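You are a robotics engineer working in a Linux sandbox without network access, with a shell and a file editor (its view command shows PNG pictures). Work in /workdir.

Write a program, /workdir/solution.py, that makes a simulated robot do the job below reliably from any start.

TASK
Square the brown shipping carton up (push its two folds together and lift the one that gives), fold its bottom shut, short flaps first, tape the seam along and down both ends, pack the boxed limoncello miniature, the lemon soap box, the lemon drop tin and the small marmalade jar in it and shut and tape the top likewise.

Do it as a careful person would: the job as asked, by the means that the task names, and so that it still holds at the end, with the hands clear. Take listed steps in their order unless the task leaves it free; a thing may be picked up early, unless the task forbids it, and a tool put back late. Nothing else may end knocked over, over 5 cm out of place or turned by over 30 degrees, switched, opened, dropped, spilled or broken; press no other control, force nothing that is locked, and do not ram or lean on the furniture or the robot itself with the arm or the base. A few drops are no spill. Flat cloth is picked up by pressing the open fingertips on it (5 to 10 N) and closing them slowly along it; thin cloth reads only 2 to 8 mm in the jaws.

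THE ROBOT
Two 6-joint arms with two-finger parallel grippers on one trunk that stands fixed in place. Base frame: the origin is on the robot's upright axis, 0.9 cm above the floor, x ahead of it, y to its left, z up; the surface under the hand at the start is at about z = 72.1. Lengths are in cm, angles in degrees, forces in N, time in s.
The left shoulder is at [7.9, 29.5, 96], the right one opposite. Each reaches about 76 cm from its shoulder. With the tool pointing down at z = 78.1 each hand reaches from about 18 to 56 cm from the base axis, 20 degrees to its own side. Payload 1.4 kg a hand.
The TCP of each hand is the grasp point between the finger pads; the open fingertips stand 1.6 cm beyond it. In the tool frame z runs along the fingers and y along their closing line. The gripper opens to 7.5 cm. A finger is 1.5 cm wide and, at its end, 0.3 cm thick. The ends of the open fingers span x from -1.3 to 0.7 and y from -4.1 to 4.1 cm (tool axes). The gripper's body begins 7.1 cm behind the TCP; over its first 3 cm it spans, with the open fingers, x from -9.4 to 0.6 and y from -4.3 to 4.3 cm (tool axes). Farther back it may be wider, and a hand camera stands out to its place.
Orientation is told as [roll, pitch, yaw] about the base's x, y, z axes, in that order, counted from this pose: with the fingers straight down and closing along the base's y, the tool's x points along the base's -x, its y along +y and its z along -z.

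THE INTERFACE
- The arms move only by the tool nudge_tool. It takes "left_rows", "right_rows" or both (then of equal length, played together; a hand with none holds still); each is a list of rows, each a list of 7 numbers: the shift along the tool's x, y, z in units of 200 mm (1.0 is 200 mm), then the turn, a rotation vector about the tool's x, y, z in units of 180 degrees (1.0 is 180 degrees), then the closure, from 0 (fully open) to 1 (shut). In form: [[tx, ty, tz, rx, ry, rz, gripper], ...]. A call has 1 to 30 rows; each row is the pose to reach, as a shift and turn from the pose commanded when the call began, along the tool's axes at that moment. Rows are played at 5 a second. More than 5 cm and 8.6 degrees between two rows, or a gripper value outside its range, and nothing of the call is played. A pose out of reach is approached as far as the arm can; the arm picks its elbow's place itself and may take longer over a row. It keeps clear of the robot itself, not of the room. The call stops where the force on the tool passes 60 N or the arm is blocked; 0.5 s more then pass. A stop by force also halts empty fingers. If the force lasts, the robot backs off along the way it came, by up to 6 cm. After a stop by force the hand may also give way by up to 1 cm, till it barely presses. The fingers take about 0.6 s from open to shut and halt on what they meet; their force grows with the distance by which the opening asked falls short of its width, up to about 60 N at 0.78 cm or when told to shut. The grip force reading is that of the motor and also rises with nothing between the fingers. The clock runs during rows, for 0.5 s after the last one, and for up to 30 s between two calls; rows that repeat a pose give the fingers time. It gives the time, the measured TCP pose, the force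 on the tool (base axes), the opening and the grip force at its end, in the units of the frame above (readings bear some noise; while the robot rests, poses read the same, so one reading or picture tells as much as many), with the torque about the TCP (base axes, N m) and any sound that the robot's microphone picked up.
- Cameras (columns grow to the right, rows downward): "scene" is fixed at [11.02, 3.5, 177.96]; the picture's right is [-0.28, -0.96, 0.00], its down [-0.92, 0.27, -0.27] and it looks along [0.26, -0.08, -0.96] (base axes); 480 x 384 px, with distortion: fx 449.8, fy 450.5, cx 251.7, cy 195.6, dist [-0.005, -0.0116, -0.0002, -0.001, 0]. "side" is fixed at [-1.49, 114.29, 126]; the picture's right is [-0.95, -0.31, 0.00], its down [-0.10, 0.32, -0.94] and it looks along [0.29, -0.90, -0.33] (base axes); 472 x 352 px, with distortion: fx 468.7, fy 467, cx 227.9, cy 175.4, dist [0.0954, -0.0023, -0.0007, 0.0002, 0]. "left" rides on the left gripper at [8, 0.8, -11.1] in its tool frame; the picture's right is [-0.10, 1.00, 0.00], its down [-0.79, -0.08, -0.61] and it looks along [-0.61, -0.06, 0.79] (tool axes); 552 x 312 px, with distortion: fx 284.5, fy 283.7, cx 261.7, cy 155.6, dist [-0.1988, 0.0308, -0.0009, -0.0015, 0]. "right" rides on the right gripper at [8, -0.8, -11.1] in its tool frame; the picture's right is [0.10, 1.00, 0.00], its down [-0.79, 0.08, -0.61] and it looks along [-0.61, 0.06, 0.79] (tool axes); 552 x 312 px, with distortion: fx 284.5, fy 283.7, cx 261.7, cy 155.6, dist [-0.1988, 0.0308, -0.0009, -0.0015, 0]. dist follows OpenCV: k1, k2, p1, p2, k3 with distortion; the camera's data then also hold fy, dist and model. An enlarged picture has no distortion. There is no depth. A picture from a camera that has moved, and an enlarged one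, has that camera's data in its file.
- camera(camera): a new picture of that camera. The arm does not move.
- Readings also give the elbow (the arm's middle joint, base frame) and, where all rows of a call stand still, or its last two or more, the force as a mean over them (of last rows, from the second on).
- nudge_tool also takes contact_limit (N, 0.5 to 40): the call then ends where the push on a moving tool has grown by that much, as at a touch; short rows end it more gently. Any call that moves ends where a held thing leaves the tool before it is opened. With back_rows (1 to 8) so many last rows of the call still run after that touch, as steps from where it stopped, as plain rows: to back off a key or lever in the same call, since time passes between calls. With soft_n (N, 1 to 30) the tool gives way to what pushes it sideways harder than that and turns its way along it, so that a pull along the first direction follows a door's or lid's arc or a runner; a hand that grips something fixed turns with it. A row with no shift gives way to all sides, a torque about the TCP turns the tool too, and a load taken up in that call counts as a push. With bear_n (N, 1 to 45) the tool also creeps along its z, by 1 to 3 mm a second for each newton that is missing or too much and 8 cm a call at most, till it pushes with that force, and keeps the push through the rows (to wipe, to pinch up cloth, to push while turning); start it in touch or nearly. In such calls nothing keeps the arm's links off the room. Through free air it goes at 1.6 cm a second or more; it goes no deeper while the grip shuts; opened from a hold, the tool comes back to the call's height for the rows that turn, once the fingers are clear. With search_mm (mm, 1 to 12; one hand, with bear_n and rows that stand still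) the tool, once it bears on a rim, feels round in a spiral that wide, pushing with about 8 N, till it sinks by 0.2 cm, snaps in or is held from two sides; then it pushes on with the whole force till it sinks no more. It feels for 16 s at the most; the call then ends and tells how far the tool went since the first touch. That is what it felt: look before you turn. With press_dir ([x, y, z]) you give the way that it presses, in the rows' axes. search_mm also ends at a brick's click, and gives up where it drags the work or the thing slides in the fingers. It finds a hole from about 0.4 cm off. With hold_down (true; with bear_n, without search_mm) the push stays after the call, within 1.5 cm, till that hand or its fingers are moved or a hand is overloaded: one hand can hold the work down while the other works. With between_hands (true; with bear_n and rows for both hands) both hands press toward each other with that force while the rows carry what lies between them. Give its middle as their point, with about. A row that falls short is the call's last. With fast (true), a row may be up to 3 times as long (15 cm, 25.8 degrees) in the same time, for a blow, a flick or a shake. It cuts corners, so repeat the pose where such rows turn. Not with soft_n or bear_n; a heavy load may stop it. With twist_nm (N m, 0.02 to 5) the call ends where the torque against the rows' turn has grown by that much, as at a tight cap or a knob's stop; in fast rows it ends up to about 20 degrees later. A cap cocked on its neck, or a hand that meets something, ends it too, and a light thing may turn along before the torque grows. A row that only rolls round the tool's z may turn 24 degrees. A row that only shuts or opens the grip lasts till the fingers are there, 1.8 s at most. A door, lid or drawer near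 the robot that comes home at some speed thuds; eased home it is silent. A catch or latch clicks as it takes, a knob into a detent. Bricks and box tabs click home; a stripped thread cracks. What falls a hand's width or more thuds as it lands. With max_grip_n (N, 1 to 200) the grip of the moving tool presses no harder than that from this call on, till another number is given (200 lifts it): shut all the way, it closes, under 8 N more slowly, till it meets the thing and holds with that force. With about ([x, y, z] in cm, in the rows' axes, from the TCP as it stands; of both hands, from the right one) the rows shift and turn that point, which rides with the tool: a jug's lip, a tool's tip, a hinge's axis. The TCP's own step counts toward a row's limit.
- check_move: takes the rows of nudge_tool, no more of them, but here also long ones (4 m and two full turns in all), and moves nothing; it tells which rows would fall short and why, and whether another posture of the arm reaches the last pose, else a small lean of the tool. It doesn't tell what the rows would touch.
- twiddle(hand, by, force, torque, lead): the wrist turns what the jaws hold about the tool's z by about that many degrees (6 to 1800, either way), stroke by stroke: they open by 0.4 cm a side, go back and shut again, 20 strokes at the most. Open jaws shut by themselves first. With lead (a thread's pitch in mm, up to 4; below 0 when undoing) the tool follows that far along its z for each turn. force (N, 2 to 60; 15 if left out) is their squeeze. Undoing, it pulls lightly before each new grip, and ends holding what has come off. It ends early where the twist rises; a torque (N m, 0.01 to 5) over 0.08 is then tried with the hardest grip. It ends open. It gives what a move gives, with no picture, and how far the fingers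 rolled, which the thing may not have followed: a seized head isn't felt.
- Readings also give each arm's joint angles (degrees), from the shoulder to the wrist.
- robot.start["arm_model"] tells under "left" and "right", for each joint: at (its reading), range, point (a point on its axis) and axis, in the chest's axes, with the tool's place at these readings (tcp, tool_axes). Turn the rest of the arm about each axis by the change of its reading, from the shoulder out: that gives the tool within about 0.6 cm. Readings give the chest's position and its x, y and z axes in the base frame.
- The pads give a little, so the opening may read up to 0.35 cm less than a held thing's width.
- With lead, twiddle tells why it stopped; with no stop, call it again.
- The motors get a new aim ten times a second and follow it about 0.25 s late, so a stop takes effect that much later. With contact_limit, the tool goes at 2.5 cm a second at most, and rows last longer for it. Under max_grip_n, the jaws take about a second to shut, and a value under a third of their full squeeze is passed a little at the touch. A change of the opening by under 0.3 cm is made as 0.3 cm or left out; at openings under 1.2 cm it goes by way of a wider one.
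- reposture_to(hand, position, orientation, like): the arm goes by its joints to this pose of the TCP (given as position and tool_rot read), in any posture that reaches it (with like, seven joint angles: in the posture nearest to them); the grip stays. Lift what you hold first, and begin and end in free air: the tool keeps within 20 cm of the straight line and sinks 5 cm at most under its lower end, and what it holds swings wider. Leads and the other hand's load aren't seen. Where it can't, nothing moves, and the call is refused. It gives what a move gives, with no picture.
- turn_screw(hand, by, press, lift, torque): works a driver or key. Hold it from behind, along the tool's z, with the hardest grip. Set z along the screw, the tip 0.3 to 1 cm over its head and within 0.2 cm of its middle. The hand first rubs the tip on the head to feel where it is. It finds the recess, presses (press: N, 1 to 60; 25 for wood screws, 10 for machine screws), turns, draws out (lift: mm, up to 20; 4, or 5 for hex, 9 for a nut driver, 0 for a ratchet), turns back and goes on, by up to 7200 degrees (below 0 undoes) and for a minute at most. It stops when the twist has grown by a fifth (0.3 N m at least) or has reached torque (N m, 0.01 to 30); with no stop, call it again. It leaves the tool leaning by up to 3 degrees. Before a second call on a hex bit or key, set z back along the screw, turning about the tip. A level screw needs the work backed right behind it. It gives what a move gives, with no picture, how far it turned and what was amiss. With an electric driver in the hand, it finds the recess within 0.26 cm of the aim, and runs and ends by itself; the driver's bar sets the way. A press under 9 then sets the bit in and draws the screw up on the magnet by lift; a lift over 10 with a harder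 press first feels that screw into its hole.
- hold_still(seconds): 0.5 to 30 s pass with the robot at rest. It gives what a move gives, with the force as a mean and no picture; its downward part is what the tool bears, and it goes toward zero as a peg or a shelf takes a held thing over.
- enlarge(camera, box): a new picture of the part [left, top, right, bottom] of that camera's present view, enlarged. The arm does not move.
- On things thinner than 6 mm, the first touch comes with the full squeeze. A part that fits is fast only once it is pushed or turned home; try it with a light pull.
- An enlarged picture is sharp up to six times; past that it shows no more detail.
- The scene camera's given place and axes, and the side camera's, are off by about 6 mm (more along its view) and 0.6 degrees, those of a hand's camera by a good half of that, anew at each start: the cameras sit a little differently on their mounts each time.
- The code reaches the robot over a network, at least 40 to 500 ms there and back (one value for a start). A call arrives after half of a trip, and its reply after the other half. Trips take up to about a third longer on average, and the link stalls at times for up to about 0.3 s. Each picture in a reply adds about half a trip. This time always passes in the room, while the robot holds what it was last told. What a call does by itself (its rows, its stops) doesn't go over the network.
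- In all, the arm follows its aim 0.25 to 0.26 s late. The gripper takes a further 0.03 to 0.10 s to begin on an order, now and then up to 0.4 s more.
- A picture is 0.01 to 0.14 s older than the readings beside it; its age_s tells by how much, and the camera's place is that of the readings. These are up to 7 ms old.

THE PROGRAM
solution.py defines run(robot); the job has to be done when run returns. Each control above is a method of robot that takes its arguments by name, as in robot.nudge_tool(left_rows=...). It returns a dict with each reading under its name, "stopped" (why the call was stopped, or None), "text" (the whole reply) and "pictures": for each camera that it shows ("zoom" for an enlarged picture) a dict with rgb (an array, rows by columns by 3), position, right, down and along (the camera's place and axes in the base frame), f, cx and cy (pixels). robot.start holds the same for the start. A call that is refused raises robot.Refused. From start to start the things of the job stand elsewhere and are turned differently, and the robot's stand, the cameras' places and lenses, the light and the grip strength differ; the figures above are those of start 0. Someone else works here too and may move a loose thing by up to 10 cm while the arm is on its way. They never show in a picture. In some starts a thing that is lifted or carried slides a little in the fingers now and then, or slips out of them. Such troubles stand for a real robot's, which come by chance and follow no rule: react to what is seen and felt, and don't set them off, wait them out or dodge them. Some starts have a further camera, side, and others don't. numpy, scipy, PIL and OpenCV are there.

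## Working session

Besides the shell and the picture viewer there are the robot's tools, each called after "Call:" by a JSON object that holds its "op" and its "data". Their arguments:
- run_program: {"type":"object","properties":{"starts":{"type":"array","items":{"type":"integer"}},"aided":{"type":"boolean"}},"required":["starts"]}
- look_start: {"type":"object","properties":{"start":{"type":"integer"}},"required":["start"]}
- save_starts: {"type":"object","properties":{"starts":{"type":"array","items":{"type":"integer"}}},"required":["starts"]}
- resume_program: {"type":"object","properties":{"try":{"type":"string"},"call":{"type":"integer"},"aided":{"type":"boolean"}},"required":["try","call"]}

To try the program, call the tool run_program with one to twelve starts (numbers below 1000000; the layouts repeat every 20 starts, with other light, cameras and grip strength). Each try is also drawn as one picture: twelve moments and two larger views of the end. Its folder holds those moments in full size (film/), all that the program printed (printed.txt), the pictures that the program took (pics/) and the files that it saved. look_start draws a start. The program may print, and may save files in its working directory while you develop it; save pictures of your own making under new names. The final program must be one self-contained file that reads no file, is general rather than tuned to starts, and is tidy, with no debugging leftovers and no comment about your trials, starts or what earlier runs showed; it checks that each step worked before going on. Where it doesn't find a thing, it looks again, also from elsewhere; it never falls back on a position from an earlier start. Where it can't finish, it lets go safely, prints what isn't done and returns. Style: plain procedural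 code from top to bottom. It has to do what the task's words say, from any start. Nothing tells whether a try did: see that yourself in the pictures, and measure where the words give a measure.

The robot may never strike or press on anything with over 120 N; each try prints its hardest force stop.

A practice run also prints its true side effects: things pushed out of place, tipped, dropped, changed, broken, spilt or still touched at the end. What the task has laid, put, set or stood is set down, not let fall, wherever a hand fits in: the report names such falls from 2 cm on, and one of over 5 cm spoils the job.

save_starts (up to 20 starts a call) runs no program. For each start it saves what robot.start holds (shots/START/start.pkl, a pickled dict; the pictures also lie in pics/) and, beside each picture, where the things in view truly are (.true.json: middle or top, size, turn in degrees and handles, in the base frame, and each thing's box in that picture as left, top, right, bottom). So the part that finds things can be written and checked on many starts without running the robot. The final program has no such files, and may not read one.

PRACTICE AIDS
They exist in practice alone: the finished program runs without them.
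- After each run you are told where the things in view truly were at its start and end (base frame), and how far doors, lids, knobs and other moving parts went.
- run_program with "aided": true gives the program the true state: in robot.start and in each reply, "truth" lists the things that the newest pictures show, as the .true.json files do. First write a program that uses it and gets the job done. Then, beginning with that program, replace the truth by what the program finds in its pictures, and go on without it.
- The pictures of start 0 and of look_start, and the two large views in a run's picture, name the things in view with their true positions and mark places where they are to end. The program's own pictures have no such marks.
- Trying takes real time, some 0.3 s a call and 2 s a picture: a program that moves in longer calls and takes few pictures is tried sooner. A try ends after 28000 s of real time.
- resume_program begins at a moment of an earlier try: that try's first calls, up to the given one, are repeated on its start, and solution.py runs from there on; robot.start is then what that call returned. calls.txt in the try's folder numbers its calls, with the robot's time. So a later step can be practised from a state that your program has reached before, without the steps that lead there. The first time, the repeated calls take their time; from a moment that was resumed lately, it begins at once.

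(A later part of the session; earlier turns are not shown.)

```bash
cd /workdir; sed -n '1,193p' src/handle.py
```

```text
# ---------------------------------------------------------------- turning the carton and folding its flaps

SHORT, LONG = ('left', 'right'), ('front', 'back')
FLAP_GAP, DROOP = 3.5, 7
STANDING_OUTLINE = outline((-LENGTH / 2, -WIDTH / 2), (LENGTH / 2, WIDTH / 2))


def resting(K, angle=90.0, folds=None):
    """The pose, raised or lowered till the carton stands on the bench."""
    lowest = min(at(T, CUBE * half)[:, 2].min() for T, half in panels(K, angle, S['folds'] if folds is None else folds).values())
    return shifted(K, (S['table'] - lowest) * UP)


def standing(end, place):
    """The carton's pose with this end up at a place on the bench, or a stack of them."""
    return bench_pose(place) @ shifted(resting(pose(R=rot((1, 0, 0), 90 * ENDS[end]))), -S['table'] * UP)


def carton_place():
    return vec(*S['carton'][:2, 3], wrap(heading(S['carton'][:3, 0]) + 90) - 90)


def roominess(places, points=STANDING_OUTLINE, overhang=0):
    """A merit for how free the carton would stand at each of these places."""
    room = room_for(bench_pose(places), points, overhang, 'carton')
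    return np.minimum(room, 3) + 3 * np.minimum(room - 1.2, 0)


def fit_carton(view, guess, spread, angle_spread, flaps):
    """How well the carton fits a view when it is about in this state (pose, angle, folds), and its state then."""
    K, angle, folds = guess

    def state(v):
        bent = {**folds, **dict(zip(flaps, v[4:]))}
        return resting(shifted(turned(K, K[:3, 3], UP, v[2]), (*v[:2], 0)), v[3], bent), v[3], bent

    found, share, _ = fit_edges(lambda v: (list(panels(*state(v)).values()), [view['pose']]), [0, 0, 0, angle] + [folds.get(flap, 0) for flap in flaps],
                                [spread, spread, 4 * spread, angle_spread] + [15] * len(flaps), [view], (45, 20, 8, 3, 2))
    return share * (found[3] < 96), state(found)


def agreement(view, state):
    """By how much the carton's edges that show in a view outweigh those that don't."""
    boxes = list(panels(*state).values())
    which, local, normal, cues = edge_marks(view, view['pose'], boxes)
    return (edge_scores(view, project(view, mark_places(boxes, which, local))[0], normal, cues, 1.5).max(1) - 0.42).sum()


def brownest_place(view, near):
    """The middle of the largest patch of card round a point."""
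    hidden = view['hidden'].copy()
    for T, half in boxes_but('carton'):
        paint(hidden, view, at(T, CUBE * (half + 1.5)))
    away = np.linalg.norm((MAP - near)[..., :2], axis=-1)
    seen = (from_above(view, hidden, near[2], 1) == 0) & (MAP @ S['edge'][0] > S['edge'][1]) & (away < 40)
    warmth = from_above(view, view['warmth'], near[2])
    card = np.where(seen, warmth > np.percentile(warmth[seen], 30) + 0.12, 0.1)
    amount = ndimage.gaussian_filter(card, 9 / MAP_CELL) - (away / 100) ** 2
    return MAP.reshape(-1, 3)[amount.argmax()] + near[2] * UP


def see_carton(spread=1.5, angle_spread=2.0, flaps=()):
    """Finds the carton again, first as it should or may well be and then anywhere near, with its squareness and these flaps' angles."""
    park(*HANDS)
    guesses, dice = S.pop('outcomes', [(S['carton'], S['angle'])]), np.random.default_rng(0)
    likely, expected = guesses[0]
    view = look('scene', likely[:3, 3], 26)
    keep_sight([view], guesses, spread, angle_spread, flaps); tries = 0  #dev
    fits = [fit_carton(view, (*guess, S['folds']), spread, angle_spread, flaps) for guess in guesses]
    if max(share for share, _ in fits) < 0.55:
        middle = brownest_place(look(), likely[:3, 3])
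        view = look('scene', middle, 26)
        axis = likely[:3, 0] * np.sign(np.cross(UP, middle - likely[:3, 3]) @ likely[:3, 0])
        for wide in np.linspace(0, 1, 50) ** 0.5:
            for K, angle in guesses + [(turned(likely, middle, axis, 90 if wide < 0.85 else -90), expected)] * int(wide > 0.6):
                K = pose(middle + 2.5 * wide * dice.normal(size=3), rot(UP, 35 * wide * dice.normal()) @ K[:3, :3])
                fits.append(fit_carton(view, (K, angle * (1 + wide * dice.normal() / 6), S['folds']), 3, angle_spread + 8, flaps))
                tries += 1  #dev
            if max(share for share, _ in fits) > max(0.42, 0.7 - 0.5 * wide):
                break
    share, (K, angle, folds) = max(fits, key=lambda fit: fit[0])
    if share < 0.32:
        raise Failed('the carton is not to be seen')
    for flap in flaps:
        folds[flap] = max((folds[flap], *np.linspace(0, folds[flap] - 12 * np.sign(folds[flap]), 20)),
                          key=lambda a: agreement(view, (K, angle, {**folds, flap: a})) + 3 * (a == folds[flap]))
    note_carton(K, angle, folds)
    dbg_sight(flaps, share, tries)  #dev


def surroundings(states, handled=()):
    """Settings for the clearance of a path along which the carton goes through these states (pose, angle, folds)."""
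    shapes = [panels(*state) for state in states]
    moving = {name: (np.array([shape[name][0] for shape in shapes]), half) for name, (_, half) in shapes[0].items()}
    still = [box for name, thing in S['things'].items() if name != 'carton' for box in thing]
    return {'boxes': still + [box for name, box in moving.items() if name not in handled], 'handled': [moving[name] for name in handled]}


def flap_grips(flap, bent=0.0):
    """Tool poses, in the carton's frame, that hold a flap by its faces, the way out from it and how they are liked."""
    F, half = panels(np.eye(4), S['angle'], {flap: S['folds'].get(flap, 0) + bent})[flap]
    out = vec(0, ENDS[flap[1]], 0)
    return [(F @ placed(out * (FLAP / 2 - 2.8) + (along * (half[0] - 2.5), 0, 0), rot(UP, slant) @ axes(-out, (side, 0, 0))), F[:3, :3] @ out,
             -abs(along) - abs(slant) / 60) for along in np.linspace(-1, 1, 7) for slant in range(-80, 81, 10) for side in (1, -1)]


def carton_way(K, goal, lift):
    """Ten poses from one to the other. To be stood up, the carton is tipped about its far edge, carried as it hangs, and tipped on."""
    if K[2, :3] @ goal[2, :3] > 0.9:
        return [K] + [shifted(between(K, goal, t), lift * UP) for t in np.linspace(0, 1, 8)] + [goal]
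    edge = -np.round(goal[2, :3]) * (HEIGHT / 2 + FLAP * (goal[2, 1] < 0)) - np.round(K[2, :3]) * WIDTH / 2
    swung = pose(R=rot(UP, heading(goal[:3, 0]) - heading(K[:3, 0]))) @ K
    way = []
    for k, (slide, rise) in enumerate(zip((0, 0, 0, 0, 0.15, 0.5, 0.85, 1, 1, 1), (0, 0, 0, 0, 2.5, 3, 2.5, 1.5, 0.3, 0))):
        R = between(K, swung, slide)[:3, :3] @ swung[:3, :3].T @ between(swung, goal, k / 9)[:3, :3]
        way.append(shifted(resting(placed((1 - slide) * at(K, edge) + slide * at(goal, edge), R, edge), S['angle']), rise * UP))
    return way


def plan_carry(K, goal, flaps, opening):
    """The best way to take the carton from one pose to another: merit, hand, its path, and the first and last step with shut jaws."""
    tipping, empty = K[2, :3] @ goal[2, :3] < 0.9, all(name in S['poses'] for name in GOODS)
    way = carton_way(K, goal, 3.5 if empty else 1.6)
    scene = surroundings([(T, S['angle'], S['folds']) for T in [K] + way + [goal]])
    G, out, liking = (np.array(part) for part in zip(*(hold for flap in flaps for hold in flap_grips(flap))))
    liking -= np.repeat([1.5 * empty * (wall in SHORT) for wall, _ in flaps], len(G) // len(flaps))
    hanging = np.array([hold[0] for flap in flaps for hold in flap_grips(flap, -DROOP * (empty and not tipping))])
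    exact = np.array(way) @ np.stack([G] + [hanging] * 8 + [G], 1)
    loose = [(a, b) for a in range(4 if abs(K[2, 1]) < 0.5 else 1) for b in (8, 9)] if tipping else [(0, 9)]
    paths = []
    for first, last in loose:
        R = exact[:, np.clip(np.arange(10), first, last), :3, :3]
        held = pose(exact[..., :3, 3] - exact[..., :3, 2] + R[..., 2], R)[:, [0, *range(10), 9]]
        held[:, 0, :3, 3] += 5 * out @ K[:3, :3].T
        held[:, -1, :3, 3] += 4.5 * out @ goal[:3, :3].T
        paths.append(held)
    paths, bonus = np.concatenate(paths), np.concatenate([liking - 0.2 * first - 0.4 * (9 - last) for first, last in loose])
    picks = {hand: choose(hand, paths, bonus, 2, opening=opening, partner=False, **scene) for hand in HANDS}
    hand = max(HANDS, key=lambda h: picks[h][1])
    k, merit = picks[hand]
    return merit, hand, list(paths[k]), *loose[k // len(G)]


def carry_carton(goals, flaps):
    """A hand takes the carton by one of these flaps and sets it down in one of these poses."""
    K, opening = S['carton'], 6.5
    plans = [(*plan_carry(K, resting(goal, S['angle']), flaps, opening), resting(goal, S['angle'])) for goal in goals]
    merit, hand, path, first, last, goal = max(plans, key=lambda plan: plan[0])
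    S['did'] = 'carry %s %.1f %d-%d to %s' % (hand[0], merit, first, last, fm([*goal[:2, 3], heading(goal[:3, 0])], 0))  #dev
    park(other(hand))
    travel(hand, path[0], opening)
    if K[2, :3] @ goal[2, :3] < 0.9:
        S['outcomes'] = [(goal, S['angle']), (K, S['angle'])]
    move(speed=6, **{hand: path[1:first + 2]})
    grip(wait=5, **{hand: 0})
    if gap(hand) > 0.1:
        follow(8, **{hand: path[first + 2:10] + path[9:last + 2]})
        release(hand, opening, path[-2:])
        note_carton(goal, S['angle'])
    else:
        S['did'] += ' MISSED'  #dev
        release(hand, opening, [eased(hand, shifted(path[first + 1], 5 * UP))])
    see_carton(angle_spread=4)


def slide_carton(goal):
    """Fingertips clasp the end walls of the standing carton and slide it."""
    K, steps = S['carton'], (0, 0, 0.25, 0.5, 0.75, 1, 1)
    way = [between(K, goal, t) for t in steps]
    turns = slanted(range(0, 360, 15), range(20, 69, 8), range(0, 360, 15))
    paths = {hand: placed([at(T, (-SIDE[hand] * (LENGTH / 2 + 3 * (k in (0, 6))), 0, 0)) + 1.5 * UP for k, T in enumerate(way)],
                          gripping(turns, SIDE[hand] * way[3][:3, 0])) for hand in HANDS}
    paths = choose_pair(paths, dict.fromkeys(HANDS, 0), opening=0.1, touching=True, **surroundings([(T, S['angle'], S['folds']) for T in way]))
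    for hand in HANDS:
        travel(hand, paths[hand][0], 0.1)
    clasp = {hand: [pressing(hand, T, (7 * SIDE[hand] * C[:3, 0], TIP)) for T, C in zip(paths[hand], way)] for hand in HANDS}
    move(speed=4, **{hand: [paths[hand][1], *clasp[hand][1:-1], *paths[hand][-2:]] for hand in HANDS})
    note_carton(goal, S['angle'])
    see_carton()


def shift_carton(end, place, leeway=1.0):
    """Takes the standing carton to a place, by an upright flap if there is one."""
    flaps = [(wall, end) for wall in WALLS if S['folds'].get((wall, end), 0) < 38]
    for attempt in range(3):
        if np.linalg.norm((carton_place() - place) / (2, 2, 5)) < leeway + attempt:
            return
        if flaps:
            carry_carton([standing(end, place)], flaps)
        else:
            slide_carton(standing(end, place))
```

```bash
cd /workdir; sed -n '/^def resting_angle/,$p' src/handle.py; grep -n "left the tool" runs/1[012][0-9]_*/log.txt | grep -v "^runs/11[789]\|^runs/120" | sed 's/runs.//; s/.log.txt//; s/stopped in//; s/: the held.*//' | awk '{print substr($0,1,16), substr($0,length($0)-45)}' | head -40
```

```text
def resting_angle(angle):
    """How far a flap stays bent after it has been bent so far."""
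    return 0.6 * angle - 5 * np.sign(angle)


def push_flaps(walls, end, angle, propped=None):
    """The closed fingers push two opposite flaps in or out, or one while the other's wall is propped; tells whether they gave.

    A short flap and its prop are pushed near the carton's two sharp corners, which squares it and lets the flap pass the long walls."""
    squaring, sense, most = propped in SHORT, np.sign(angle), 14 if propped else 9
    walls = dict(zip(HANDS, sorted(walls, key=lambda wall: -panels(S['carton'])[wall][0][1, 3])))
    flaps = {hand: (wall, end) for hand, wall in walls.items() if wall != propped}
    now = {hand: S['folds'].get(flaps.get(hand), 0.0) for hand in HANDS}

    def points(hand, first, last, count):
        if hand not in flaps:
            return [flap_point((propped, end), 0, 5.5 * squaring, -2, sense * (1 if count > 1 else 5))] * count
        return [flap_point(flaps[hand], a, 2.5 * squaring, np.interp(a, (-10, 10, 60, 95), (4.8, 5.8, 5.8, 4.8)), sense)
                for a in np.linspace(first, last, count)]

    def directions(hand, done):
        """The way through the flap and the way along it to its edge."""
        flap = walls[hand], end
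        F = panels(S['carton'], S['angle'], {flap: (hand in flaps) * np.interp(done, (0, 1), (now[hand] - 10 * sense, angle))})[flap][0]
        return np.array([sense * F[:3, 2], ENDS[end] * F[:3, 1]])

    states = [(S['carton'], S['angle'], {**S['folds'], **{flap: now[hand] + t * (angle - now[hand]) for hand, flap in flaps.items()}})
              for t in (0, *np.linspace(0, 1, 6))]
    turns = slanted(range(0, 360, 15), (8, 16, 24, 32, 40, 48, 56, 64), range(0, 360, 20))
    paths = {hand: placed(points(hand, now[hand] - 22 * sense, 0, 1) + points(hand, now[hand], angle, 6), turns) for hand in HANDS}
    liking = {hand: -2 * turns[:, 2, 2] - 3 * np.clip(turns[:, :, 0] @ directions(hand, 0.2)[0] - 0.2, 0, 0.3) for hand in HANDS}
    paths = choose_pair(paths, liking, opening=0.1, touching=True, **surroundings(states, flaps.values()))
    for hand in HANDS:
        travel(hand, paths[hand][0], 0.1)
    count, push, k = 5 + int(max(abs(angle - now[hand]) for hand in flaps) / 9), dict.fromkeys(flaps, np.zeros(2)), 0
    ways = {hand: points(hand, now[hand] - 10 * sense, angle, count) for hand in HANDS}
    peak = np.zeros(2)  #dev
    for _ in range(5 * count):
        i = min(k, count - 1)
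        frames = {hand: directions(hand, i / (count - 1)) for hand in HANDS}
        forces = {hand: push[hand] @ frames[hand] for hand in flaps}
        for hand in walls.keys() - flaps:
            forces[hand] = frames[hand][0] * max(-forces[other(hand)] @ frames[hand][0], squaring * push[other(hand)][0])
        move(speed=6, **{hand: pressing(hand, placed(ways[hand][i], paths[hand][0, :3, :3]), (forces[hand], TIP)) for hand in HANDS})
        short = {hand: frames[hand] @ (ways[hand][i] - at(measured(hand), TIP)) for hand in flaps}
        peak = np.max([peak, *np.abs(list(push.values()))], 0)  #dev
        k += all(short[hand][0] <= 0.7 and (abs(short[hand][1]) < 1.2 or abs(push[hand][1]) == 6) for hand in flaps)
        if k == count + 2 or any(short[hand][0] > 0.7 and push[hand][0] == most for hand in flaps):
            break
        for hand, (behind, low) in short.items():
            push[hand] = np.clip(push[hand] * (1, 0.9) + (2.5 * behind, 2 * (low - np.clip(low, -0.4, 0.4))), (0, -6), (most, 6))
    shot(seam_point(end, 0, 3), 16); S['did'] = '%s %s %d/%d' % (propped or 'pair', fm([*np.ravel(list(push.values())), *peak], 0), k, count + 2)  #dev
    reached = {hand: np.interp(k, (1, count), (now[hand] - 10 * sense, angle)) for hand in flaps}
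    rest = {hand: sense * max(sense * now[hand], sense * resting_angle(reached[hand])) for hand in flaps}
    move(speed=8, **{hand: list(placed(points(hand, reached[hand], rest[hand] - 20 * sense, 8), paths[hand][0, :3, :3]))
                     if hand in flaps else paths[hand][0] for hand in HANDS})
    note_carton(S['carton'], S['angle'], {**S['folds'], **{flap: rest[hand] for hand, flap in flaps.items()}})
    park(*HANDS)
    return k >= count


def crease(flap, angle):
    """The open jaws go down over a bent flap and its wall and press the two together."""
    now, radius = S['folds'][flap], 4.6
    angles = [now - 25, now, 100, 125]
    inward = panels(S['carton'], S['angle'])[flap[0]][0][:3, 2]
    paths, spots, bonus = [], [], []
    for side in (1, -1):
        for along in (-4.5, -3, -1.5, 0, 1.5, 3, 4.5):
            for tilt in range(-30, 31, 5):
                for lean in (-8, 0, 8):
                    R = axes(-UP, np.cross(UP, side * inward)) @ rot((1, 0, 0), lean) @ rot((0, 1, 0), tilt)
                    spots.append((side, along))
                    paths.append(placed([flap_point(flap, a, along, radius) for a in angles], R, TIP + (0, side * 3.9, 0)))
                    bonus.append(-abs(tilt) / 30 - abs(lean) / 10)
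    hand, k, _ = best_hand(paths, np.array(bonus), opening=FULL_GAP, touching=True, **surroundings([with_flap(flap, max(a, now)) for a in angles], [flap]))
    path, (side, along) = list(paths[k]), spots[k]
    travel(hand, path[0], FULL_GAP)
    move(speed=4, **{hand: [pressing(hand, T, (-5 * (a > now) * UP, TIP)) for T, a in zip(path[1:], angles[1:])]})
    opening = radius * math.sin(math.radians(angle)) + BOARD
    T = placed(flap_point(flap, angle, along, radius, 0.4), path[0][:3, :3], TIP + (0, side * opening / 2, 0))
    move(speed=3, gaps={hand: opening}, wait=4, **{hand: pressing(hand, T, (-4 * UP, TIP))})
    shot(None, 16); S['did'] = 'crease %s %.1f/%.1f' % (hand[0], gap(hand), opening)  #dev
    move(speed=3, gaps={hand: FULL_GAP}, **{hand: path[-1]})
    move(speed=8, **{hand: shifted(path[-1], 10 * UP)})
    note_carton(*with_flap(flap, resting_angle(angle)))


def seam_point(end, along, rise=0.0):
    return at(S['carton'], (along, ENDS[end] * (HEIGHT / 2 + BOARD / 2 + rise), 0))
104_start103:18: 104_start103:18:   [242]  row 4 (right hand)
104_start104:17: 104_start104:17:   [227]  row 7 (right hand)
107_start107:61: 107_start107:61:   [702]  row 1 (right hand)
107_start107:85: 107_start107:85:   [875]  row 4 (right hand)
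107_start109:59: 107_start109:59:   [701]  row 1 (right hand)
107_start109:83: 107_start109:83:   [872]  row 4 (right hand)
107_start110:22: 107_start110:22:   [285]  row 4 (right hand)
107_start110:54: 107_start110:54:   [639]  row 1 (right hand)
107_start110:55: 55:   [642] heard: crack |  row 1 (right hand)
107_start112:75: 107_start112:75:   [868]  row 4 (right hand)
107_start113:56: 107_start113:56:   [660]  row 1 (right hand)
107_start114:81: 107_start114:81:   [808]  row 5 (right hand)
107_start115:93: 107_start115:93:   [872]  row 4 (right hand)
107_start116:84: 107_start116:84:   [857]  row 4 (right hand)
107_start117:64: .04 0.97)(1 -1 3)    [726]  row 12 (left hand)
110_start120:81: 110_start120:81:   [818]  row 5 (right hand)
110_start121:22: 110_start121:22:   [275]  row 4 (right hand)
110_start125:94: 110_start125:94:   [950]  row 6 (right hand)
110_start126:66: 14 0.70)(-4 -2 1)    [714]  row 6 (right hand)
110_start128:24: 110_start128:24:   [267]  row 5 (right hand)
110_start128:50: 110_start128:50:   [540]  row 1 (left hand)
110_start128:91: 110_start128:91:   [818]  row 4 (right hand)
110_start128:104 110_start128:104:   [996]  row 4 (right hand)
110_start130:70: 1)    [770] heard: thud |  row 12 (right hand)
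110_start131:20: 110_start131:20:   [281]  row 4 (right hand)
110_start131:69: .24 1.55)(-0 1 1)    [753]  row 18 (left hand)
110_start131:73: 0.32 0.99)(1 2 1)    [809]  row 5 (right hand)
110_start131:100 110_start131:100:   [1010]  row 5 (right hand)
110_start135:109 110_start135:109:   [1065]  row 9 (right hand)
110_start137:49: 1.79 2.73)(1 0 23)    [587]  row 5 (left hand)
116_start149:55: 116_start149:55:   [647]  row 3 (left hand)
116_start153:25: 116_start153:25:   [265]  row 5 (right hand)
116_start154:66: -0.01 1.12)(2 0 0)    [660]  row 9 (left hand)
116_start154:92: 116_start154:92:   [935]  row 9 (right hand)
116_start155:58: 21 0.84)(-1 -1 2)    [665]  row 6 (right hand)
116_start155:83: .06 0.09)(1 -0 0)    [786]  row 10 (left hand)
116_start156:89: 116_start156:89:   [831]  row 4 (right hand)
116_start157:63: 0.78 1.30)(1 3 1)    [708]  row 1 (right hand)
116_start157:98: 116_start157:98:   [1013]  row 8 (right hand)
121_start160:41: 121_start160:41:   [597]  row 11 (right hand)
```

```bash
cd /workdir; sed -n '/^def stand_carton/,/^def resting_angle/p' src/handle.py; grep -n "left the tool" runs/121_*/log.txt | sed 's/runs.//; s/.log.txt//; s/stopped in//; s/: the held.*//' | awk '{print substr($0,1,12), substr($0,length($0)-38)}'
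```

```text
def stand_carton(end):
    """Turns the carton till it stands with this end up."""
    for _ in range(6):
        K = S['carton']
        if ENDS[end] * K[2, 1] > 0.9:
            return
        if ENDS[end] * K[2, 1] < -0.9:
            lay_carton()
            continue
        goals = []
        for turn in (-15, 0, 15):
            shifts = grid_of(range(-8, 9, 2), range(-8, 9, 2), turn)
            merit = roominess(carton_place() + shifts) - np.linalg.norm(shifts[:, :2], axis=1) / 4
            goals.append(standing(end, carton_place() + shifts[merit.argmax()]))
        carry_carton(goals, [('back' if K[2, 2] > 0 else 'front', end)])
    raise Failed('the carton does not stand with its %s up' % end)


def flap_point(flap, angle, along, radius, side=1.0):
    """A point just off the outer face (with side -1, the inner one) of a flap that stands at this angle."""
    return at(panels(S['carton'], S['angle'], {flap: angle})[flap][0], (along, ENDS[flap[1]] * (radius - FLAP / 2), -0.48 * side))


def best_hand(paths, bonus=0.0, enough=2.0, hands=HANDS, **settings):
    """The hand that can best follow one of these paths, that path's number and its merit; the other hand is parked."""
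    picks = {hand: choose(hand, np.array(paths), bonus, enough, partner=False, **settings) for hand in hands}
    hand = max(hands, key=lambda h: picks[h][1])
    park(other(hand))
    return hand, *picks[hand]


def with_flap(flap, angle):
    return S['carton'], S['angle'], {**S['folds'], flap: angle}


def bend_paths(flap, angle):
    """The ways for a hand to take a flap and bend it, how they are liked, and the carton's states along them."""
    now, rest = S['folds'].get(flap, 0.0), resting_angle(angle)
    states = [with_flap(flap, a) for a in (now, *np.linspace(now, angle, 5), rest, rest)]
    turns = [panels(*state)[flap][0] @ inv(panels(*states[0])[flap][0]) @ S['carton'] for state in states]
    grips = flap_grips(flap)
    paths = [[T @ shifted(G, 4.5 * out * (k in (0, 7))) for k, T in enumerate(turns)] for G, out, _ in grips]
    return np.array(paths), np.array([liking / 3 for _, _, liking in grips]), states


def bend_along(hand, path):
    travel(hand, path[0], FLAP_GAP)
    move(speed=6, **{hand: path[1]})
    grip(wait=5, **{hand: 0})
    move(speed=6, turn_speed=25, wait=2, **{hand: list(path[2:6])})
    shot(None, 16); S['did'] = 'bend'  #dev
    move(speed=6, turn_speed=25, **{hand: path[6]})
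    grip(**{hand: FLAP_GAP})
    move(speed=8, **{hand: path[7]})


def bend(flap):
    """A hand takes a flap by its faces and turns it in about its crease, as far as there is room."""
    for angle in (60, 53, 46):
        paths, bonus, states = bend_paths(flap, angle)
        hand, k, merit = best_hand(paths, bonus, opening=FLAP_GAP, **surroundings(states))
        if merit > bonus[k] - 1:
            break
    bend_along(hand, paths[k])
    S['did'] += ' %d' % angle  #dev
    note_carton(*states[-1])
    park(hand)


def bend_over(flap, angle, short):
    """The left hand pushes a short flap level and holds it there, while the right hand bends a long flap over it."""
    now, places = S['folds'][short], (-2, 0, 2)
    note_carton(*with_flap(short, 95))
    paths, bonus, states = bend_paths(flap, angle)
    turns = slanted(range(0, 360, 15), (16, 24, 32, 40, 48), range(0, 360, 20))
    pins = np.concatenate([placed([flap_point(short, 95, along, 4.8)] * len(states), turns) for along in places])
    pair = choose_pair({'left': pins, 'right': paths}, {'left': -2 * pins[:, 0, 2, 2], 'right': bonus}, opening=FLAP_GAP, touching=True,
                       **surroundings(states, [short]))
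    along = at(inv(panels(S['carton'], S['angle'])[short][0]) @ pair['left'][0], TIP)[0]
    way = placed([flap_point(short, a, along, 4.8) for a in np.linspace(now - 20, 100, 8)], pair['left'][0, :3, :3])
    note_carton(*with_flap(short, now))
    travel('left', way[0], 0.1)
    follow(left=way[1:])
    note_carton(*states[0])
    bend_along('right', pair['right'])
    note_carton(*states[-1])
    park('right')
    move(speed=5, left=[way[-3], way[-3] @ pose((0, 0, -8))])
    note_carton(*with_flap(short, 84))
    park('left')


def resting_angle(angle):
121_start160 art160:41:   [597]  row 11 (right hand)
121_start163 tart163:20:   [278]  row 4 (right hand)
121_start163 676] heard: thud |  row 30 (right hand)
121_start164 97)(3 -1 1)    [569]  row 6 (left hand)
121_start165 art165:102:   [944]  row 6 (right hand)
121_start166 tart166:23:   [252]  row 4 (right hand)
121_start169 art169:102:   [950]  row 4 (right hand)
121_start170 tart170:83:   [793]  row 5 (right hand)
121_start171 tart171:24:   [238]  row 8 (right hand)
121_start171 75)(-1 0 0)    [641]  row 6 (left hand)
121_start171 0)(-4 1 -0)    [662]  row 4 (left hand)
121_start178 tart178:56:   [576]  row 4 (right hand)
121_start178 12)(1 0 2)    [872]  row 4 (right hand)
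```

```bash
cd /workdir && ls && wc -l src/*.py && cat src/survey.py
```

```text
exp
pics
runs
shots
solution.py
src
start0
tools
view
   429 src/base.py
    96 src/close.py
   231 src/dev.py
   121 src/find.py
   411 src/handle.py
    78 src/main.py
   218 src/pack.py
   179 src/plan.py
   191 src/see.py
   107 src/spot.py
   226 src/square.py
   175 src/survey.py
   257 src/tape.py
  2719 total
# ---------------------------------------------------------------- what is where

BULK = {'gun': [(pose((0, 0, 2.9)), (5, 5, 2.9)), (pose((8, -4.5, 2.9)), (3.8, 2.8, 2.9)), (pose((-12.3, -2.75, 2.9)), (6.5, 1.4, 1.8))],
        'board': [(pose(), (9.5, 14, 0.85))], 'leaflet': [(pose(SHEET_SLOPE @ (0, 15, -5), SHEET_SLOPE), (21, 15, 6))]}
ALIKE = {'flat carton': 0.45, 'gun': 0.55, **dict.fromkeys(GOODS, 0.58)}


def note_carton(K, angle, folds=None):
    S['carton'], S['angle'] = K, angle
    S['folds'] = S['folds'] if folds is None else folds
    S['things']['carton'] = list(panels(K, angle, S['folds']).values())


def note_thing(name, G):
    """G is the thing's pose on what it lies on."""
    S['poses'][name], bulk = G, BULK.get(name) or [(pose(S['sizes'][name] * UP / 2), S['sizes'][name] / 2)]
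    S['things'][name] = [(G @ T, vec(*half)) for T, half in bulk]


def boxes_but(*names):
    return [box for name, thing in S['things'].items() if name not in names for box in thing]


def on_bench(p):
    return vec(*p[:2], S['table'])


def underlay(p):
    """The point of the board or else of the bench that lies under a point."""
    p = on_bench(p)
    return p + sum(box[1] * UP for box in S['things'].get('board', ()) if box_distance(p, box) < 0)


def views_on(middle, radius):
    """Views of a place, one after the other: the scene camera's, then those of the hands from several sides."""
    park(*HANDS)
    yield look('scene', middle, radius)
    for hand in sorted(HANDS, key=lambda h: -SIDE[h] * middle[1]):
        for T in viewpoints(hand, middle, 3):
            yield look_from(hand, T)
        park(hand)


def apart_from(view, name):
    """The view, with the other known things that might be mistaken for this one hidden."""
    hidden = view['hidden'].copy()
    for T, half in boxes_but(name, 'board', 'leaflet', 'carton' if name == 'flat carton' else None):
        paint(hidden, view, at(T, CUBE * half))
    return {**view, 'hidden': hidden}


def in_sight(view, name, G, parts):
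    """Whether the view shows the body or the top of a find. The gun's roll is round, so its blue handle has to show."""
    pixels = project(view, at(G, [parts[k][1].mean(0) for k in (0, -1)]))[0]
    seen = sample(view['hidden'], pixels, 1) == 0
    return seen[0] and sample(view['warmth'], pixels)[0] < np.median(view['warmth']) - 0.2 if name == 'gun' else seen.any()


def seek(name, middle, reach, views=()):
    """The pose of a thing that is within reach of a point. New views are taken till one shows it well, or several agree on it."""
    middle, finds = np.array(middle), []
    for view in itertools.chain(views, views_on(middle, reach + 8)):
        score, G, parts = spot(apart_from(view, name), name, [middle], reach)
        if S.get('verbose', 0) > (score > ALIKE[name] and parts is LOOKS[name][1] and view['owner'] == 'scene'): print('   seek', name, view['owner'], '%.2f' % score, fm(G[:3, 3]), '%.0f' % heading(G[:3, 0]), in_sight(view, name, G, parts), len(parts))  #dev
        if in_sight(view, name, G, parts):
            finds.append((score, G, parts))
            agreeing = [find for find in finds if apart(find[1], G)[0] < 2]
            score, G, parts = max(agreeing, key=lambda find: find[0])
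            if score > ALIKE[name] - 0.05 * min(len(agreeing) - 1, 3):
                S['sizes'][name] = np.ptp(parts[0][1], axis=0).round(2)
                S['looks'][name] = [known is parts for known in LOOKS[name][1:]].index(True)
                park(*HANDS)
                return G
        elif score > ALIKE[name]:
            middle[:] = G[:3, 3]
    raise Failed('the %s is not to be seen' % name)


def see_thing(name, reach=15):
    """Finds a thing again, on the board or on the bench."""
    G = seek(name, underlay(S['poses'][name][:3, 3]), reach)
    under = underlay(G[:3, 3])
    note_thing(name, G if abs(G[2, 3] - under[2]) < 0.3 else seek(name, under, 3))


def glance_at(name):
    """Notes where a thing lies now, if the scene camera shows it."""
    middle = underlay(S['poses'][name][:3, 3])
    score, G, _ = spot(apart_from(look('scene', middle, 23), name), name, [middle], 15)
    if score > ALIKE[name]:
        note_thing(name, pose(underlay(G[:3, 3]), G[:3, :3]))


def see_close(hand, name):
    """The hand's camera looks at the thing that it is about to take; tells whether this lies about where it was."""
    before, view = S['poses'][name], look(hand)
    score, G, _ = spot(apart_from(view, name), name, [before[:3, 3]], 11)
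    keep_close(view, name, before, score, G)  #dev
    distance, angle = apart(G, before)
    there = distance < 1.8 and (score > 0.48 if name in GOODS else score > 0.3 and (angle < 25 or score < 0.5))
    if there and name in GOODS:
        note_thing(name, pose(G[:3, 3], before[:3, :3]))
    return there


def see_flat_carton(middle, reach, height_spread=0.01):
    """Finds the flat carton; its size in the picture tells the bench's height."""
    G = seek('flat carton', middle, reach)
    view = look('scene', G[:3, 3])
    found = fit_edges(lambda v: (list(panels(lying(*v[:3], FLAT_ANGLE, v[3]), FLAT_ANGLE).values()), [view['pose']]),
                      (*G[:2, 3], heading(G[:3, 0]), S['table']), (1, 1, 3, height_spread), [view], (20, 8, 3, 2))[0]
    S['table'] = found[3]
    note_carton(lying(*found[:3], FLAT_ANGLE, found[3]), FLAT_ANGLE)
    return view


def see_bench_edge(view):
    """The line that best parts the grey bench top from what is in front of it: its normal and distance."""
    seen = from_above(view, view['hidden'], S['table'], 1) == 0
    tint = from_above(view, tints(view['rgb']), S['table'])
    tint -= np.median(tint[seen & (np.abs(MAP[..., :2] - (52, -30)) < (18, 35)).all(-1)], 0)
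    grey = (np.abs(tint[..., 1:].sum(-1)) < 0.15) & (np.abs(tint[..., 1]) < 0.08) & (tint[..., 0] > -0.25)
    near = (np.abs(MAP[..., :2] - (25, -22)) < (25, 42)).all(-1)
    votes, lines = np.where(seen, 2.0 * grey - 1, -0.02)[near], []
    for yaw in range(-40, 41):
        counts, steps = np.histogram(MAP[near] @ -toward(yaw), 160, (-80, 0), weights=votes)
        lines.append((counts.cumsum().max(), yaw, -steps[1 + counts.cumsum().argmax()]))
    return toward(max(lines)[1]), max(lines)[2]


def survey():
    """Finds all that lies round the flat carton."""
    park(*HANDS)
    view, middle = look(), on_bench(S['carton'][:3, 3])
    for box in S['things']['carton']:
        paint(view['hidden'], view, at(box[0], CUBE * box[1]))
    score, G, _ = spot(view, 'leaflet', [on_bench((x, y)) for x in (58, 74, 90) for y in range(-52, 30, 16)], 12, range(-140, -39, 8))
    if S.get('verbose', 0) > (score > 0.35): print('   leaflet %.2f' % score, fm(G[:3, 3]), '%.0f' % heading(G[:3, 0]))  #dev
    if score > 0.3:
        note_thing('leaflet', G)
    note_thing('gun', seek('gun', middle - (0, 35, 0), 42, [view]))
    beside = seek('soap box', middle + (0, 35, 0.85), 38, [view])[:3, 3]
    views = [look('scene', beside, 30)]
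    for name in GOODS:
        note_thing(name, seek(name, beside, 27, views))
        paint(view['hidden'], view, at(S['poses'][name], 1.2 * LOOKS[name][1][0][1]))
    note_thing('board', spot(view, 'board', [on_bench(np.mean([S['poses'][name][:3, 3] for name in GOODS], 0))], 9)[1])
    paint(view['hidden'], view, at(S['poses']['board'], LOOKS['board'][1][0][1]))
    S['edge'] = see_bench_edge(view)


def outline(low, high, z=0.5):
    """Points along the sides of a rectangle."""
    return np.array([(x, y, z) for i, x in enumerate(np.linspace(low[0], high[0], 11)) for k, y in enumerate(np.linspace(low[1], high[1], 9))
                     if i in (0, 10) or k in (0, 8)])


def room_for(places, points, overhang, *ignored):
    """How far these points of a thing keep from the other things, and from hanging so far over the bench's edge, at each place."""
    points = places[..., None, :3, 3] + points @ np.swapaxes(places[..., :3, :3], -1, -2)
    free = points @ S['edge'][0] - S['edge'][1] + overhang
    for box in boxes_but(*ignored) + [PLATE]:
        free = np.minimum(free, box_distance(points, box))
    return free.min(-1)


def grid_of(*values):
    return np.stack(np.meshgrid(*values, indexing='ij'), -1).reshape(-1, len(values)).astype(float)


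def bench_pose(place):
    """The pose for a place (x, y, yaw) on the bench, or a stack of them."""
    place = np.asarray(place, float)
    R = Rotation.from_euler('z', place[..., 2:].reshape(-1, 1), degrees=True).as_matrix().reshape(place.shape + (3,))
    return pose(place * (1, 1, 0) + S['table'] * UP, R)
```

```bash
cd /workdir && cat tools/gun10.py && ls runs 2>/dev/null | tail -20; ls -d */ | head -50
```

```text
"""all views in which the program sought the gun: best match, handle colour"""
exec(open('/workdir/tools/lib.py').read())
import json
def pics_by_call(d):
    calls=[int(l.split()[0]) for l in open(d+'/calls.txt') if l.split()[-1] in('enlarge','camera')]
    fs=sorted((f for f in glob.glob(d+'/pics/*.png') if not os.path.basename(f).startswith('000')),key=lambda f:int(os.path.basename(f).split('_')[0]))
    return dict(zip(calls,[f[:-4] for f in fs])),len(calls),len(fs)
def pic(f):
    j=json.load(open(f+'.json')); j['rgb']=cv2.imread(f+'.png')[:,:,::-1]; o=f.split('_')[-1]; return view_of(j,'scene' if o=='zoom' else o)
def state_at(d,n,log):
    sight(min(glob.glob(d+'/sight_*'),key=lambda f:abs(int(f[-8:-4])-n))); S['reading']=[r for k,r,a in log if k<=n][-1]
if __name__=='__main__':
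    d='/workdir/runs/'+sys.argv[1]; P,a,b=pics_by_call(d); log=pickle.load(open(d+'/log.pkl','rb')); print(a,b); ims=[]
    for n in map(int,sys.argv[2:]):
        state_at(d,n,log); v=apart_from(pic(P[n]),'gun'); sc,G,parts=spot(v,'gun',[on_bench(S['poses']['gun'][:3,3])],15)
        px=project(v,at(G,[p.mean(0) for _,p in parts]))[0]
        print(n,P[n][-9:],'%.2f'%sc,fm(G[:2,3]),'%.0f'%heading(G[:3,0]),sample(v['hidden'],px,1),sample(v['warmth'],px)[0],np.median(v['warmth']))
        im=draw(v,[(pose((0,0,0)),vec(1,1,1))])
        for p in px: cv2.circle(im,tuple(p.astype(int)),4,(0,0,255),1)
        ims.append(im)
    mont(ims,'/tmp/m%s.png'%sys.argv[1][-3:],3)
119_start121
119_start143
119_start149
119_start157
120_start115
120_start138
120_start143
120_start149
121_start160
121_start161
121_start162
121_start163
121_start164
121_start165
121_start166
121_start167
121_start169
121_start170
121_start171
121_start178
exp/
pics/
runs/
shots/
src/
start0/
tools/
view/
```

```bash
cd /workdir && cat src/spot.py && ls runs/121_start162 | head -30 && grep -n "camera\|enlarge" runs/121_start162/calls.txt | head -60
```

```text
# ---------------------------------------------------------------- knowing things by their looks

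GOODS = {'limoncello': vec(11.4, 3.8, 3.8), 'soap box': vec(7.9, 5.0, 3.0), 'tin': vec(5.6, 5.6, 3.0), 'jar': vec(5.2, 5.2, 4.1)}
SQUARE, ROUND = CUBE[::2, :2], np.array([toward(a)[:2] for a in range(0, 360, 15)])
GREY, WOOD, CARD, WHITE, INK = (150, 150, 150), (195, 160, 120), (180, 140, 95), (235, 232, 220), (160, 165, 190)
SHEET_SLOPE = rot((1, 0, 0), 62)
GUN_STANCES = [placed(height * UP, rot((0, -1, 0), pitch) @ rot((1, 0, 0), spin), 2.9 * UP)
               for spin, pitch, height in ((0, 0, 2.9), (90, 6.5, 5.9), (180, 4.5, 2.9), (270, 11.7, 5.45))]


def prism(colour, shape, x, y, length, width, *heights):
    return colour, np.array([(x + a * length / 2, y + b * width / 2, z) for a, b in shape for z in heights])


def lemon(x, y, z, size):
    leaves = [((75, 125, 65), *leaf) for leaf in ((-1, 1, 1, 0.55), (-1.13, -0.13, 0.55, 0.9), (0.43, 0.7, 0.9, 0.55), (0.6, 0.3, 0.35, 0.75))]
    return [prism(colour, ROUND, x + size * a, y + size * b, size * length, size * width, z)
            for colour, a, b, length, width in leaves + [((228, 202, 60), 0, 0, 1.15, 1.6)]]


def faces(name, shape, sides, rim, border, motif, words):
    """How one of the goods may look: with its label up, with that lost in glare, upside down, and on its side."""
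    length, width, z = GOODS[name]
    body = prism(sides, shape, 0, 0, length, width, 0, z)
    label = [prism(WHITE, shape, 0, 0, length - 2 * border, width - 2 * border, z), prism(INK, SQUARE, *words, z), *lemon(*motif[:2], z, motif[2])]
    fallen = [(colour, points[:, (0, 2, 1)] + (0, -z / 2, width / 2)) for colour, points in (body, prism(rim, shape, 0, 0, length, width, z - 1, z))]
    return [[body, prism(rim, shape, 0, 0, length, width, z), *label], [body, prism((255, 255, 255), shape, 0, 0, length - 0.4, width - 0.4, z)],
            [body], fallen]


def gun_faces():
    """How the tape gun looks in each of its stances."""
    handle, blade = prism((45, 80, 135), SQUARE, -12.3, -2.75, 13, 2.6, 1.6, 4.2), prism((120, 88, 62), ROUND, 9.2, -3.5, 1.8, 2.2, 1, 5)
    tape, roller = prism((150, 92, 42), ROUND, 0, 0, 10.9, 10.9, 0.7, 5.5), prism((45, 45, 48), ROUND, 10.6, -6.15, 2.4, 2.4, 1, 5.5)
    outer, inner = ([prism((195, 120, 55), ROUND, 0, 0, 10.9, 10.9, z), prism((52, 90, 145), ROUND, 0, 0, 7.6, 7.6, z)] for z in (5.5, 0.7))
    plate = GREY, np.array([(-7.3, 1.3, 0), (2.5, 1.3, 0), (10.8, -6.2, 0), (-7.3, -4.2, 0)])
    edge = [handle, roller, ((175, 108, 50), blade[1]), ((175, 108, 50), tape[1])]
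    looks = [handle, blade, tape, *outer, roller], edge, [handle, blade, tape, *inner, roller, plate], edge
    return [[(colour, at(T, points)) for colour, points in parts] for T, parts in zip(GUN_STANCES, looks)]


LOOKS = {  # the size of a search cell, and for each look the painted parts from below up
    'limoncello': (0.25, *faces('limoncello', SQUARE, (50, 62, 115), (70, 90, 165), 0.2, (-3.45, -0.15, 1), (1.45, 0, 6.1, 0.8))),
    'soap box': (0.25, *faces('soap box', SQUARE, (150, 128, 50), (232, 205, 80), 0.2, (-2.2, -0.2, 1.33), (1.05, 0, 4.2, 1.1))),
    'tin': (0.25, *faces('tin', ROUND, (48, 92, 55), (62, 128, 75), 0.56, (0.3, 0.43, 1), (0, -1.16, 2.7, 0.5))),
    'jar': (0.25, *faces('jar', ROUND, (175, 112, 45), (210, 172, 90), 0.6, (0.26, 0.4, 0.9), (0, -1, 2.4, 0.45))),
    'gun': (0.5, *gun_faces()),
    'flat carton': (1, [prism(CARD, SQUARE, 0, 0, LENGTH + WIDTH, HEIGHT + 2 * FLAP, 1), *lemon(1.4, -0.6, 1, 2.9),
                        prism((135, 112, 118), SQUARE, 10.2, 0.8, 12, 1.8, 1)]
                    + [prism((70, 55, 40), SQUARE, -3.3, y, 0.6, FLAP, 1) for y in (-8.8, 8.8)]),
    'board': (1, [prism(WOOD, SQUARE, 0, 0, 19, 28, 0.85)]),
    'leaflet': (1, [(colour, points @ SHEET_SLOPE.T) for colour, points in [prism((175, 175, 170), SQUARE, 0, 15, 42, 30, 0)] + [
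        prism((110, 88, 62), ROUND, x, y, 9.4, width, 0) for x in (-15, -5, 5, 15) for y, width in ((19, 10), (6.3, 7.5))]])}


def tints(rgb):
    return np.log(cv2.GaussianBlur(np.asarray(rgb, np.float32), (0, 0), 0.7) + 20) @ np.float32([[0.2, 1, 0], [0.2, -1, 1], [0.2, 0, -1]])


def likeness(image, seen, pattern, mask):
    """The correlation of a pattern with the seen part of an image, at each place."""
    pattern = (pattern - pattern[mask > 0].mean(0)) * mask[..., None]
    energy, count = (pattern ** 2).sum(-1), sum_over(seen, mask) + 1
    ours, theirs = np.dstack([sum_over(seen, pattern[..., c]) for c in range(3)]), sum_over(image, mask)
    common = sum(sum_over(image[..., c], pattern[..., c]) for c in range(3)) - (ours * theirs).sum(-1) / count
    spreads = sum_over(seen, energy) - (ours ** 2).sum(-1) / count, sum_over((image ** 2).sum(-1), mask) - (theirs ** 2).sum(-1) / count
    return common / np.sqrt((0.85 * spreads[0] + 0.25 * energy.sum()) * (spreads[1] + 0.05 * energy.sum()))


def match(view, name, parts, middle, reach, cell, yaws, scales):
    """Paints a thing as the view would show it, and slides that over the view; gives the best likeness, its pose and the parts."""
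    ground = WOOD if name in GOODS and middle[2] > S['table'] + 0.4 else GREY
    level, eye = middle + parts[-1][1][:, 2].mean() * UP, view['pose'][:3, 3]
    size = int(1.2 * max(np.linalg.norm(points, axis=1).max() for _, points in parts) / cell) + 5
    steps = np.arange(-size - int(reach / cell), size + int(reach / cell) + 1) * cell
    grid = level + np.stack(np.meshgrid(steps, steps, 0.0), -1)[:, :, 0]
    pixels = project(view, grid)[0]
    seen = (sample(view['hidden'], pixels, 1) == 0).astype(np.float32)
    soft = cv2.GaussianBlur(view['rgb'], (0, 0), 0.4 * cell * view['focal'][0] / np.linalg.norm(level - eye))
    image, best = tints(sample(soft, pixels, 128)) * seen[..., None], (-1, pose(middle), parts)
    for yaw in yaws:
        for scale in scales:
            pattern, mask = np.full((2 * size + 1, 2 * size + 1, 3), ground, np.uint8), np.zeros((2 * size + 1,) * 2, np.uint8)
            for colour, points in parts:
                rays = at(pose(middle, scale * rot(UP, yaw)), points) - eye
                outline = cv2.convexHull((16 * (size + (eye + rays * (level - eye)[2] / rays[:, 2:] - level)[:, :2] / cell)).round().astype(np.int32))
                cv2.fillConvexPoly(pattern, outline, colour, cv2.LINE_8, 4)
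                cv2.fillConvexPoly(mask, outline, 1, cv2.LINE_8, 4)
            mask = ndimage.distance_transform_edt(mask == 0) * cell <= 2.5 * LOOKS[name][0]
            score = likeness(image, seen, tints(pattern), mask.astype(np.float32)) * (np.linalg.norm(grid - level, axis=-1) <= reach)
            if score.max() > best[0]:
                best = score.max(), pose(grid.reshape(-1, 3)[score.argmax()] - level + middle, rot(UP, yaw)), parts
    return best


def spot(view, name, middles, reach, yaws=range(0, 360, 10)):
    """Seeks a thing round points of its support; gives how like it the best find is (1 at most), its pose and its look."""
    (cell, *looks), finds = LOOKS[name], []
    doubts = (0, 0.1, 0.12, 0.17) if name in GOODS else (0, 0.02, 0.02, 0.02) if 'lost at' in S else [0]
    for parts, doubt in zip(looks, doubts):
        G = max((match(view, name, parts, middle, reach, cell, yaws, [1]) for middle in middles), key=lambda find: find[0])[1]
        for step, scales in [(3, (0.95, 1, 1.05))] if name in GOODS else [(3, [1]), (0.8, [1])]:
            score, G, _ = match(view, name, parts, G[:3, 3], 4 * cell, cell / 3, heading(G[:3, 0]) + step * np.arange(-3, 4), scales)
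        finds.append((score - doubt, G, parts))
        if score - doubt > 0.68:
            break
    return max(finds, key=lambda find: find[0])
calls.txt
film
film.png
log.pkl
log.txt
pics
printed.txt
solution.py
3:3 5.8 s camera
4:4 6.3 s enlarge
5:5 8.3 s enlarge
6:6 9.1 s camera
7:7 20.7 s enlarge
10:10 30.6 s camera
12:12 44.5 s enlarge
33:33 122.3 s enlarge
34:34 124.2 s enlarge
51:51 181.1 s enlarge
52:52 183.0 s enlarge
69:69 240.8 s enlarge
70:70 242.6 s enlarge
74:74 280.2 s camera
77:77 287.2 s camera
80:80 291.2 s camera
83:83 298.9 s camera
86:86 307.1 s camera
89:89 315.4 s camera
92:92 318.8 s camera
95:95 326.2 s camera
99:99 340.8 s camera
102:102 345.3 s camera
105:105 349.9 s camera
108:108 355.7 s camera
111:111 359.5 s camera
114:114 365.0 s camera
117:117 370.4 s camera
120:120 374.3 s camera
123:123 379.1 s camera
125:125 383.2 s enlarge
126:126 384.9 s enlarge
127:127 400.5 s camera
128:128 411.9 s enlarge
131:131 422.0 s camera
134:134 430.6 s camera
137:137 438.2 s camera
139:139 446.8 s camera
146:146 454.5 s enlarge
147:147 456.5 s enlarge
148:148 457.1 s camera
149:149 467.7 s enlarge
152:152 477.7 s camera
155:155 486.0 s camera
158:158 493.2 s camera
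160:160 501.6 s camera
167:167 509.2 s enlarge
168:168 511.1 s enlarge
169:169 511.7 s camera
170:170 522.3 s enlarge
173:173 532.3 s camera
176:176 540.8 s camera
179:179 548.3 s camera
181:181 556.9 s camera
188:188 564.6 s enlarge
189:189 566.4 s enlarge
190:190 567.0 s camera
191:191 577.1 s enlarge
194:194 586.8 s camera
197:197 595.0 s camera
```

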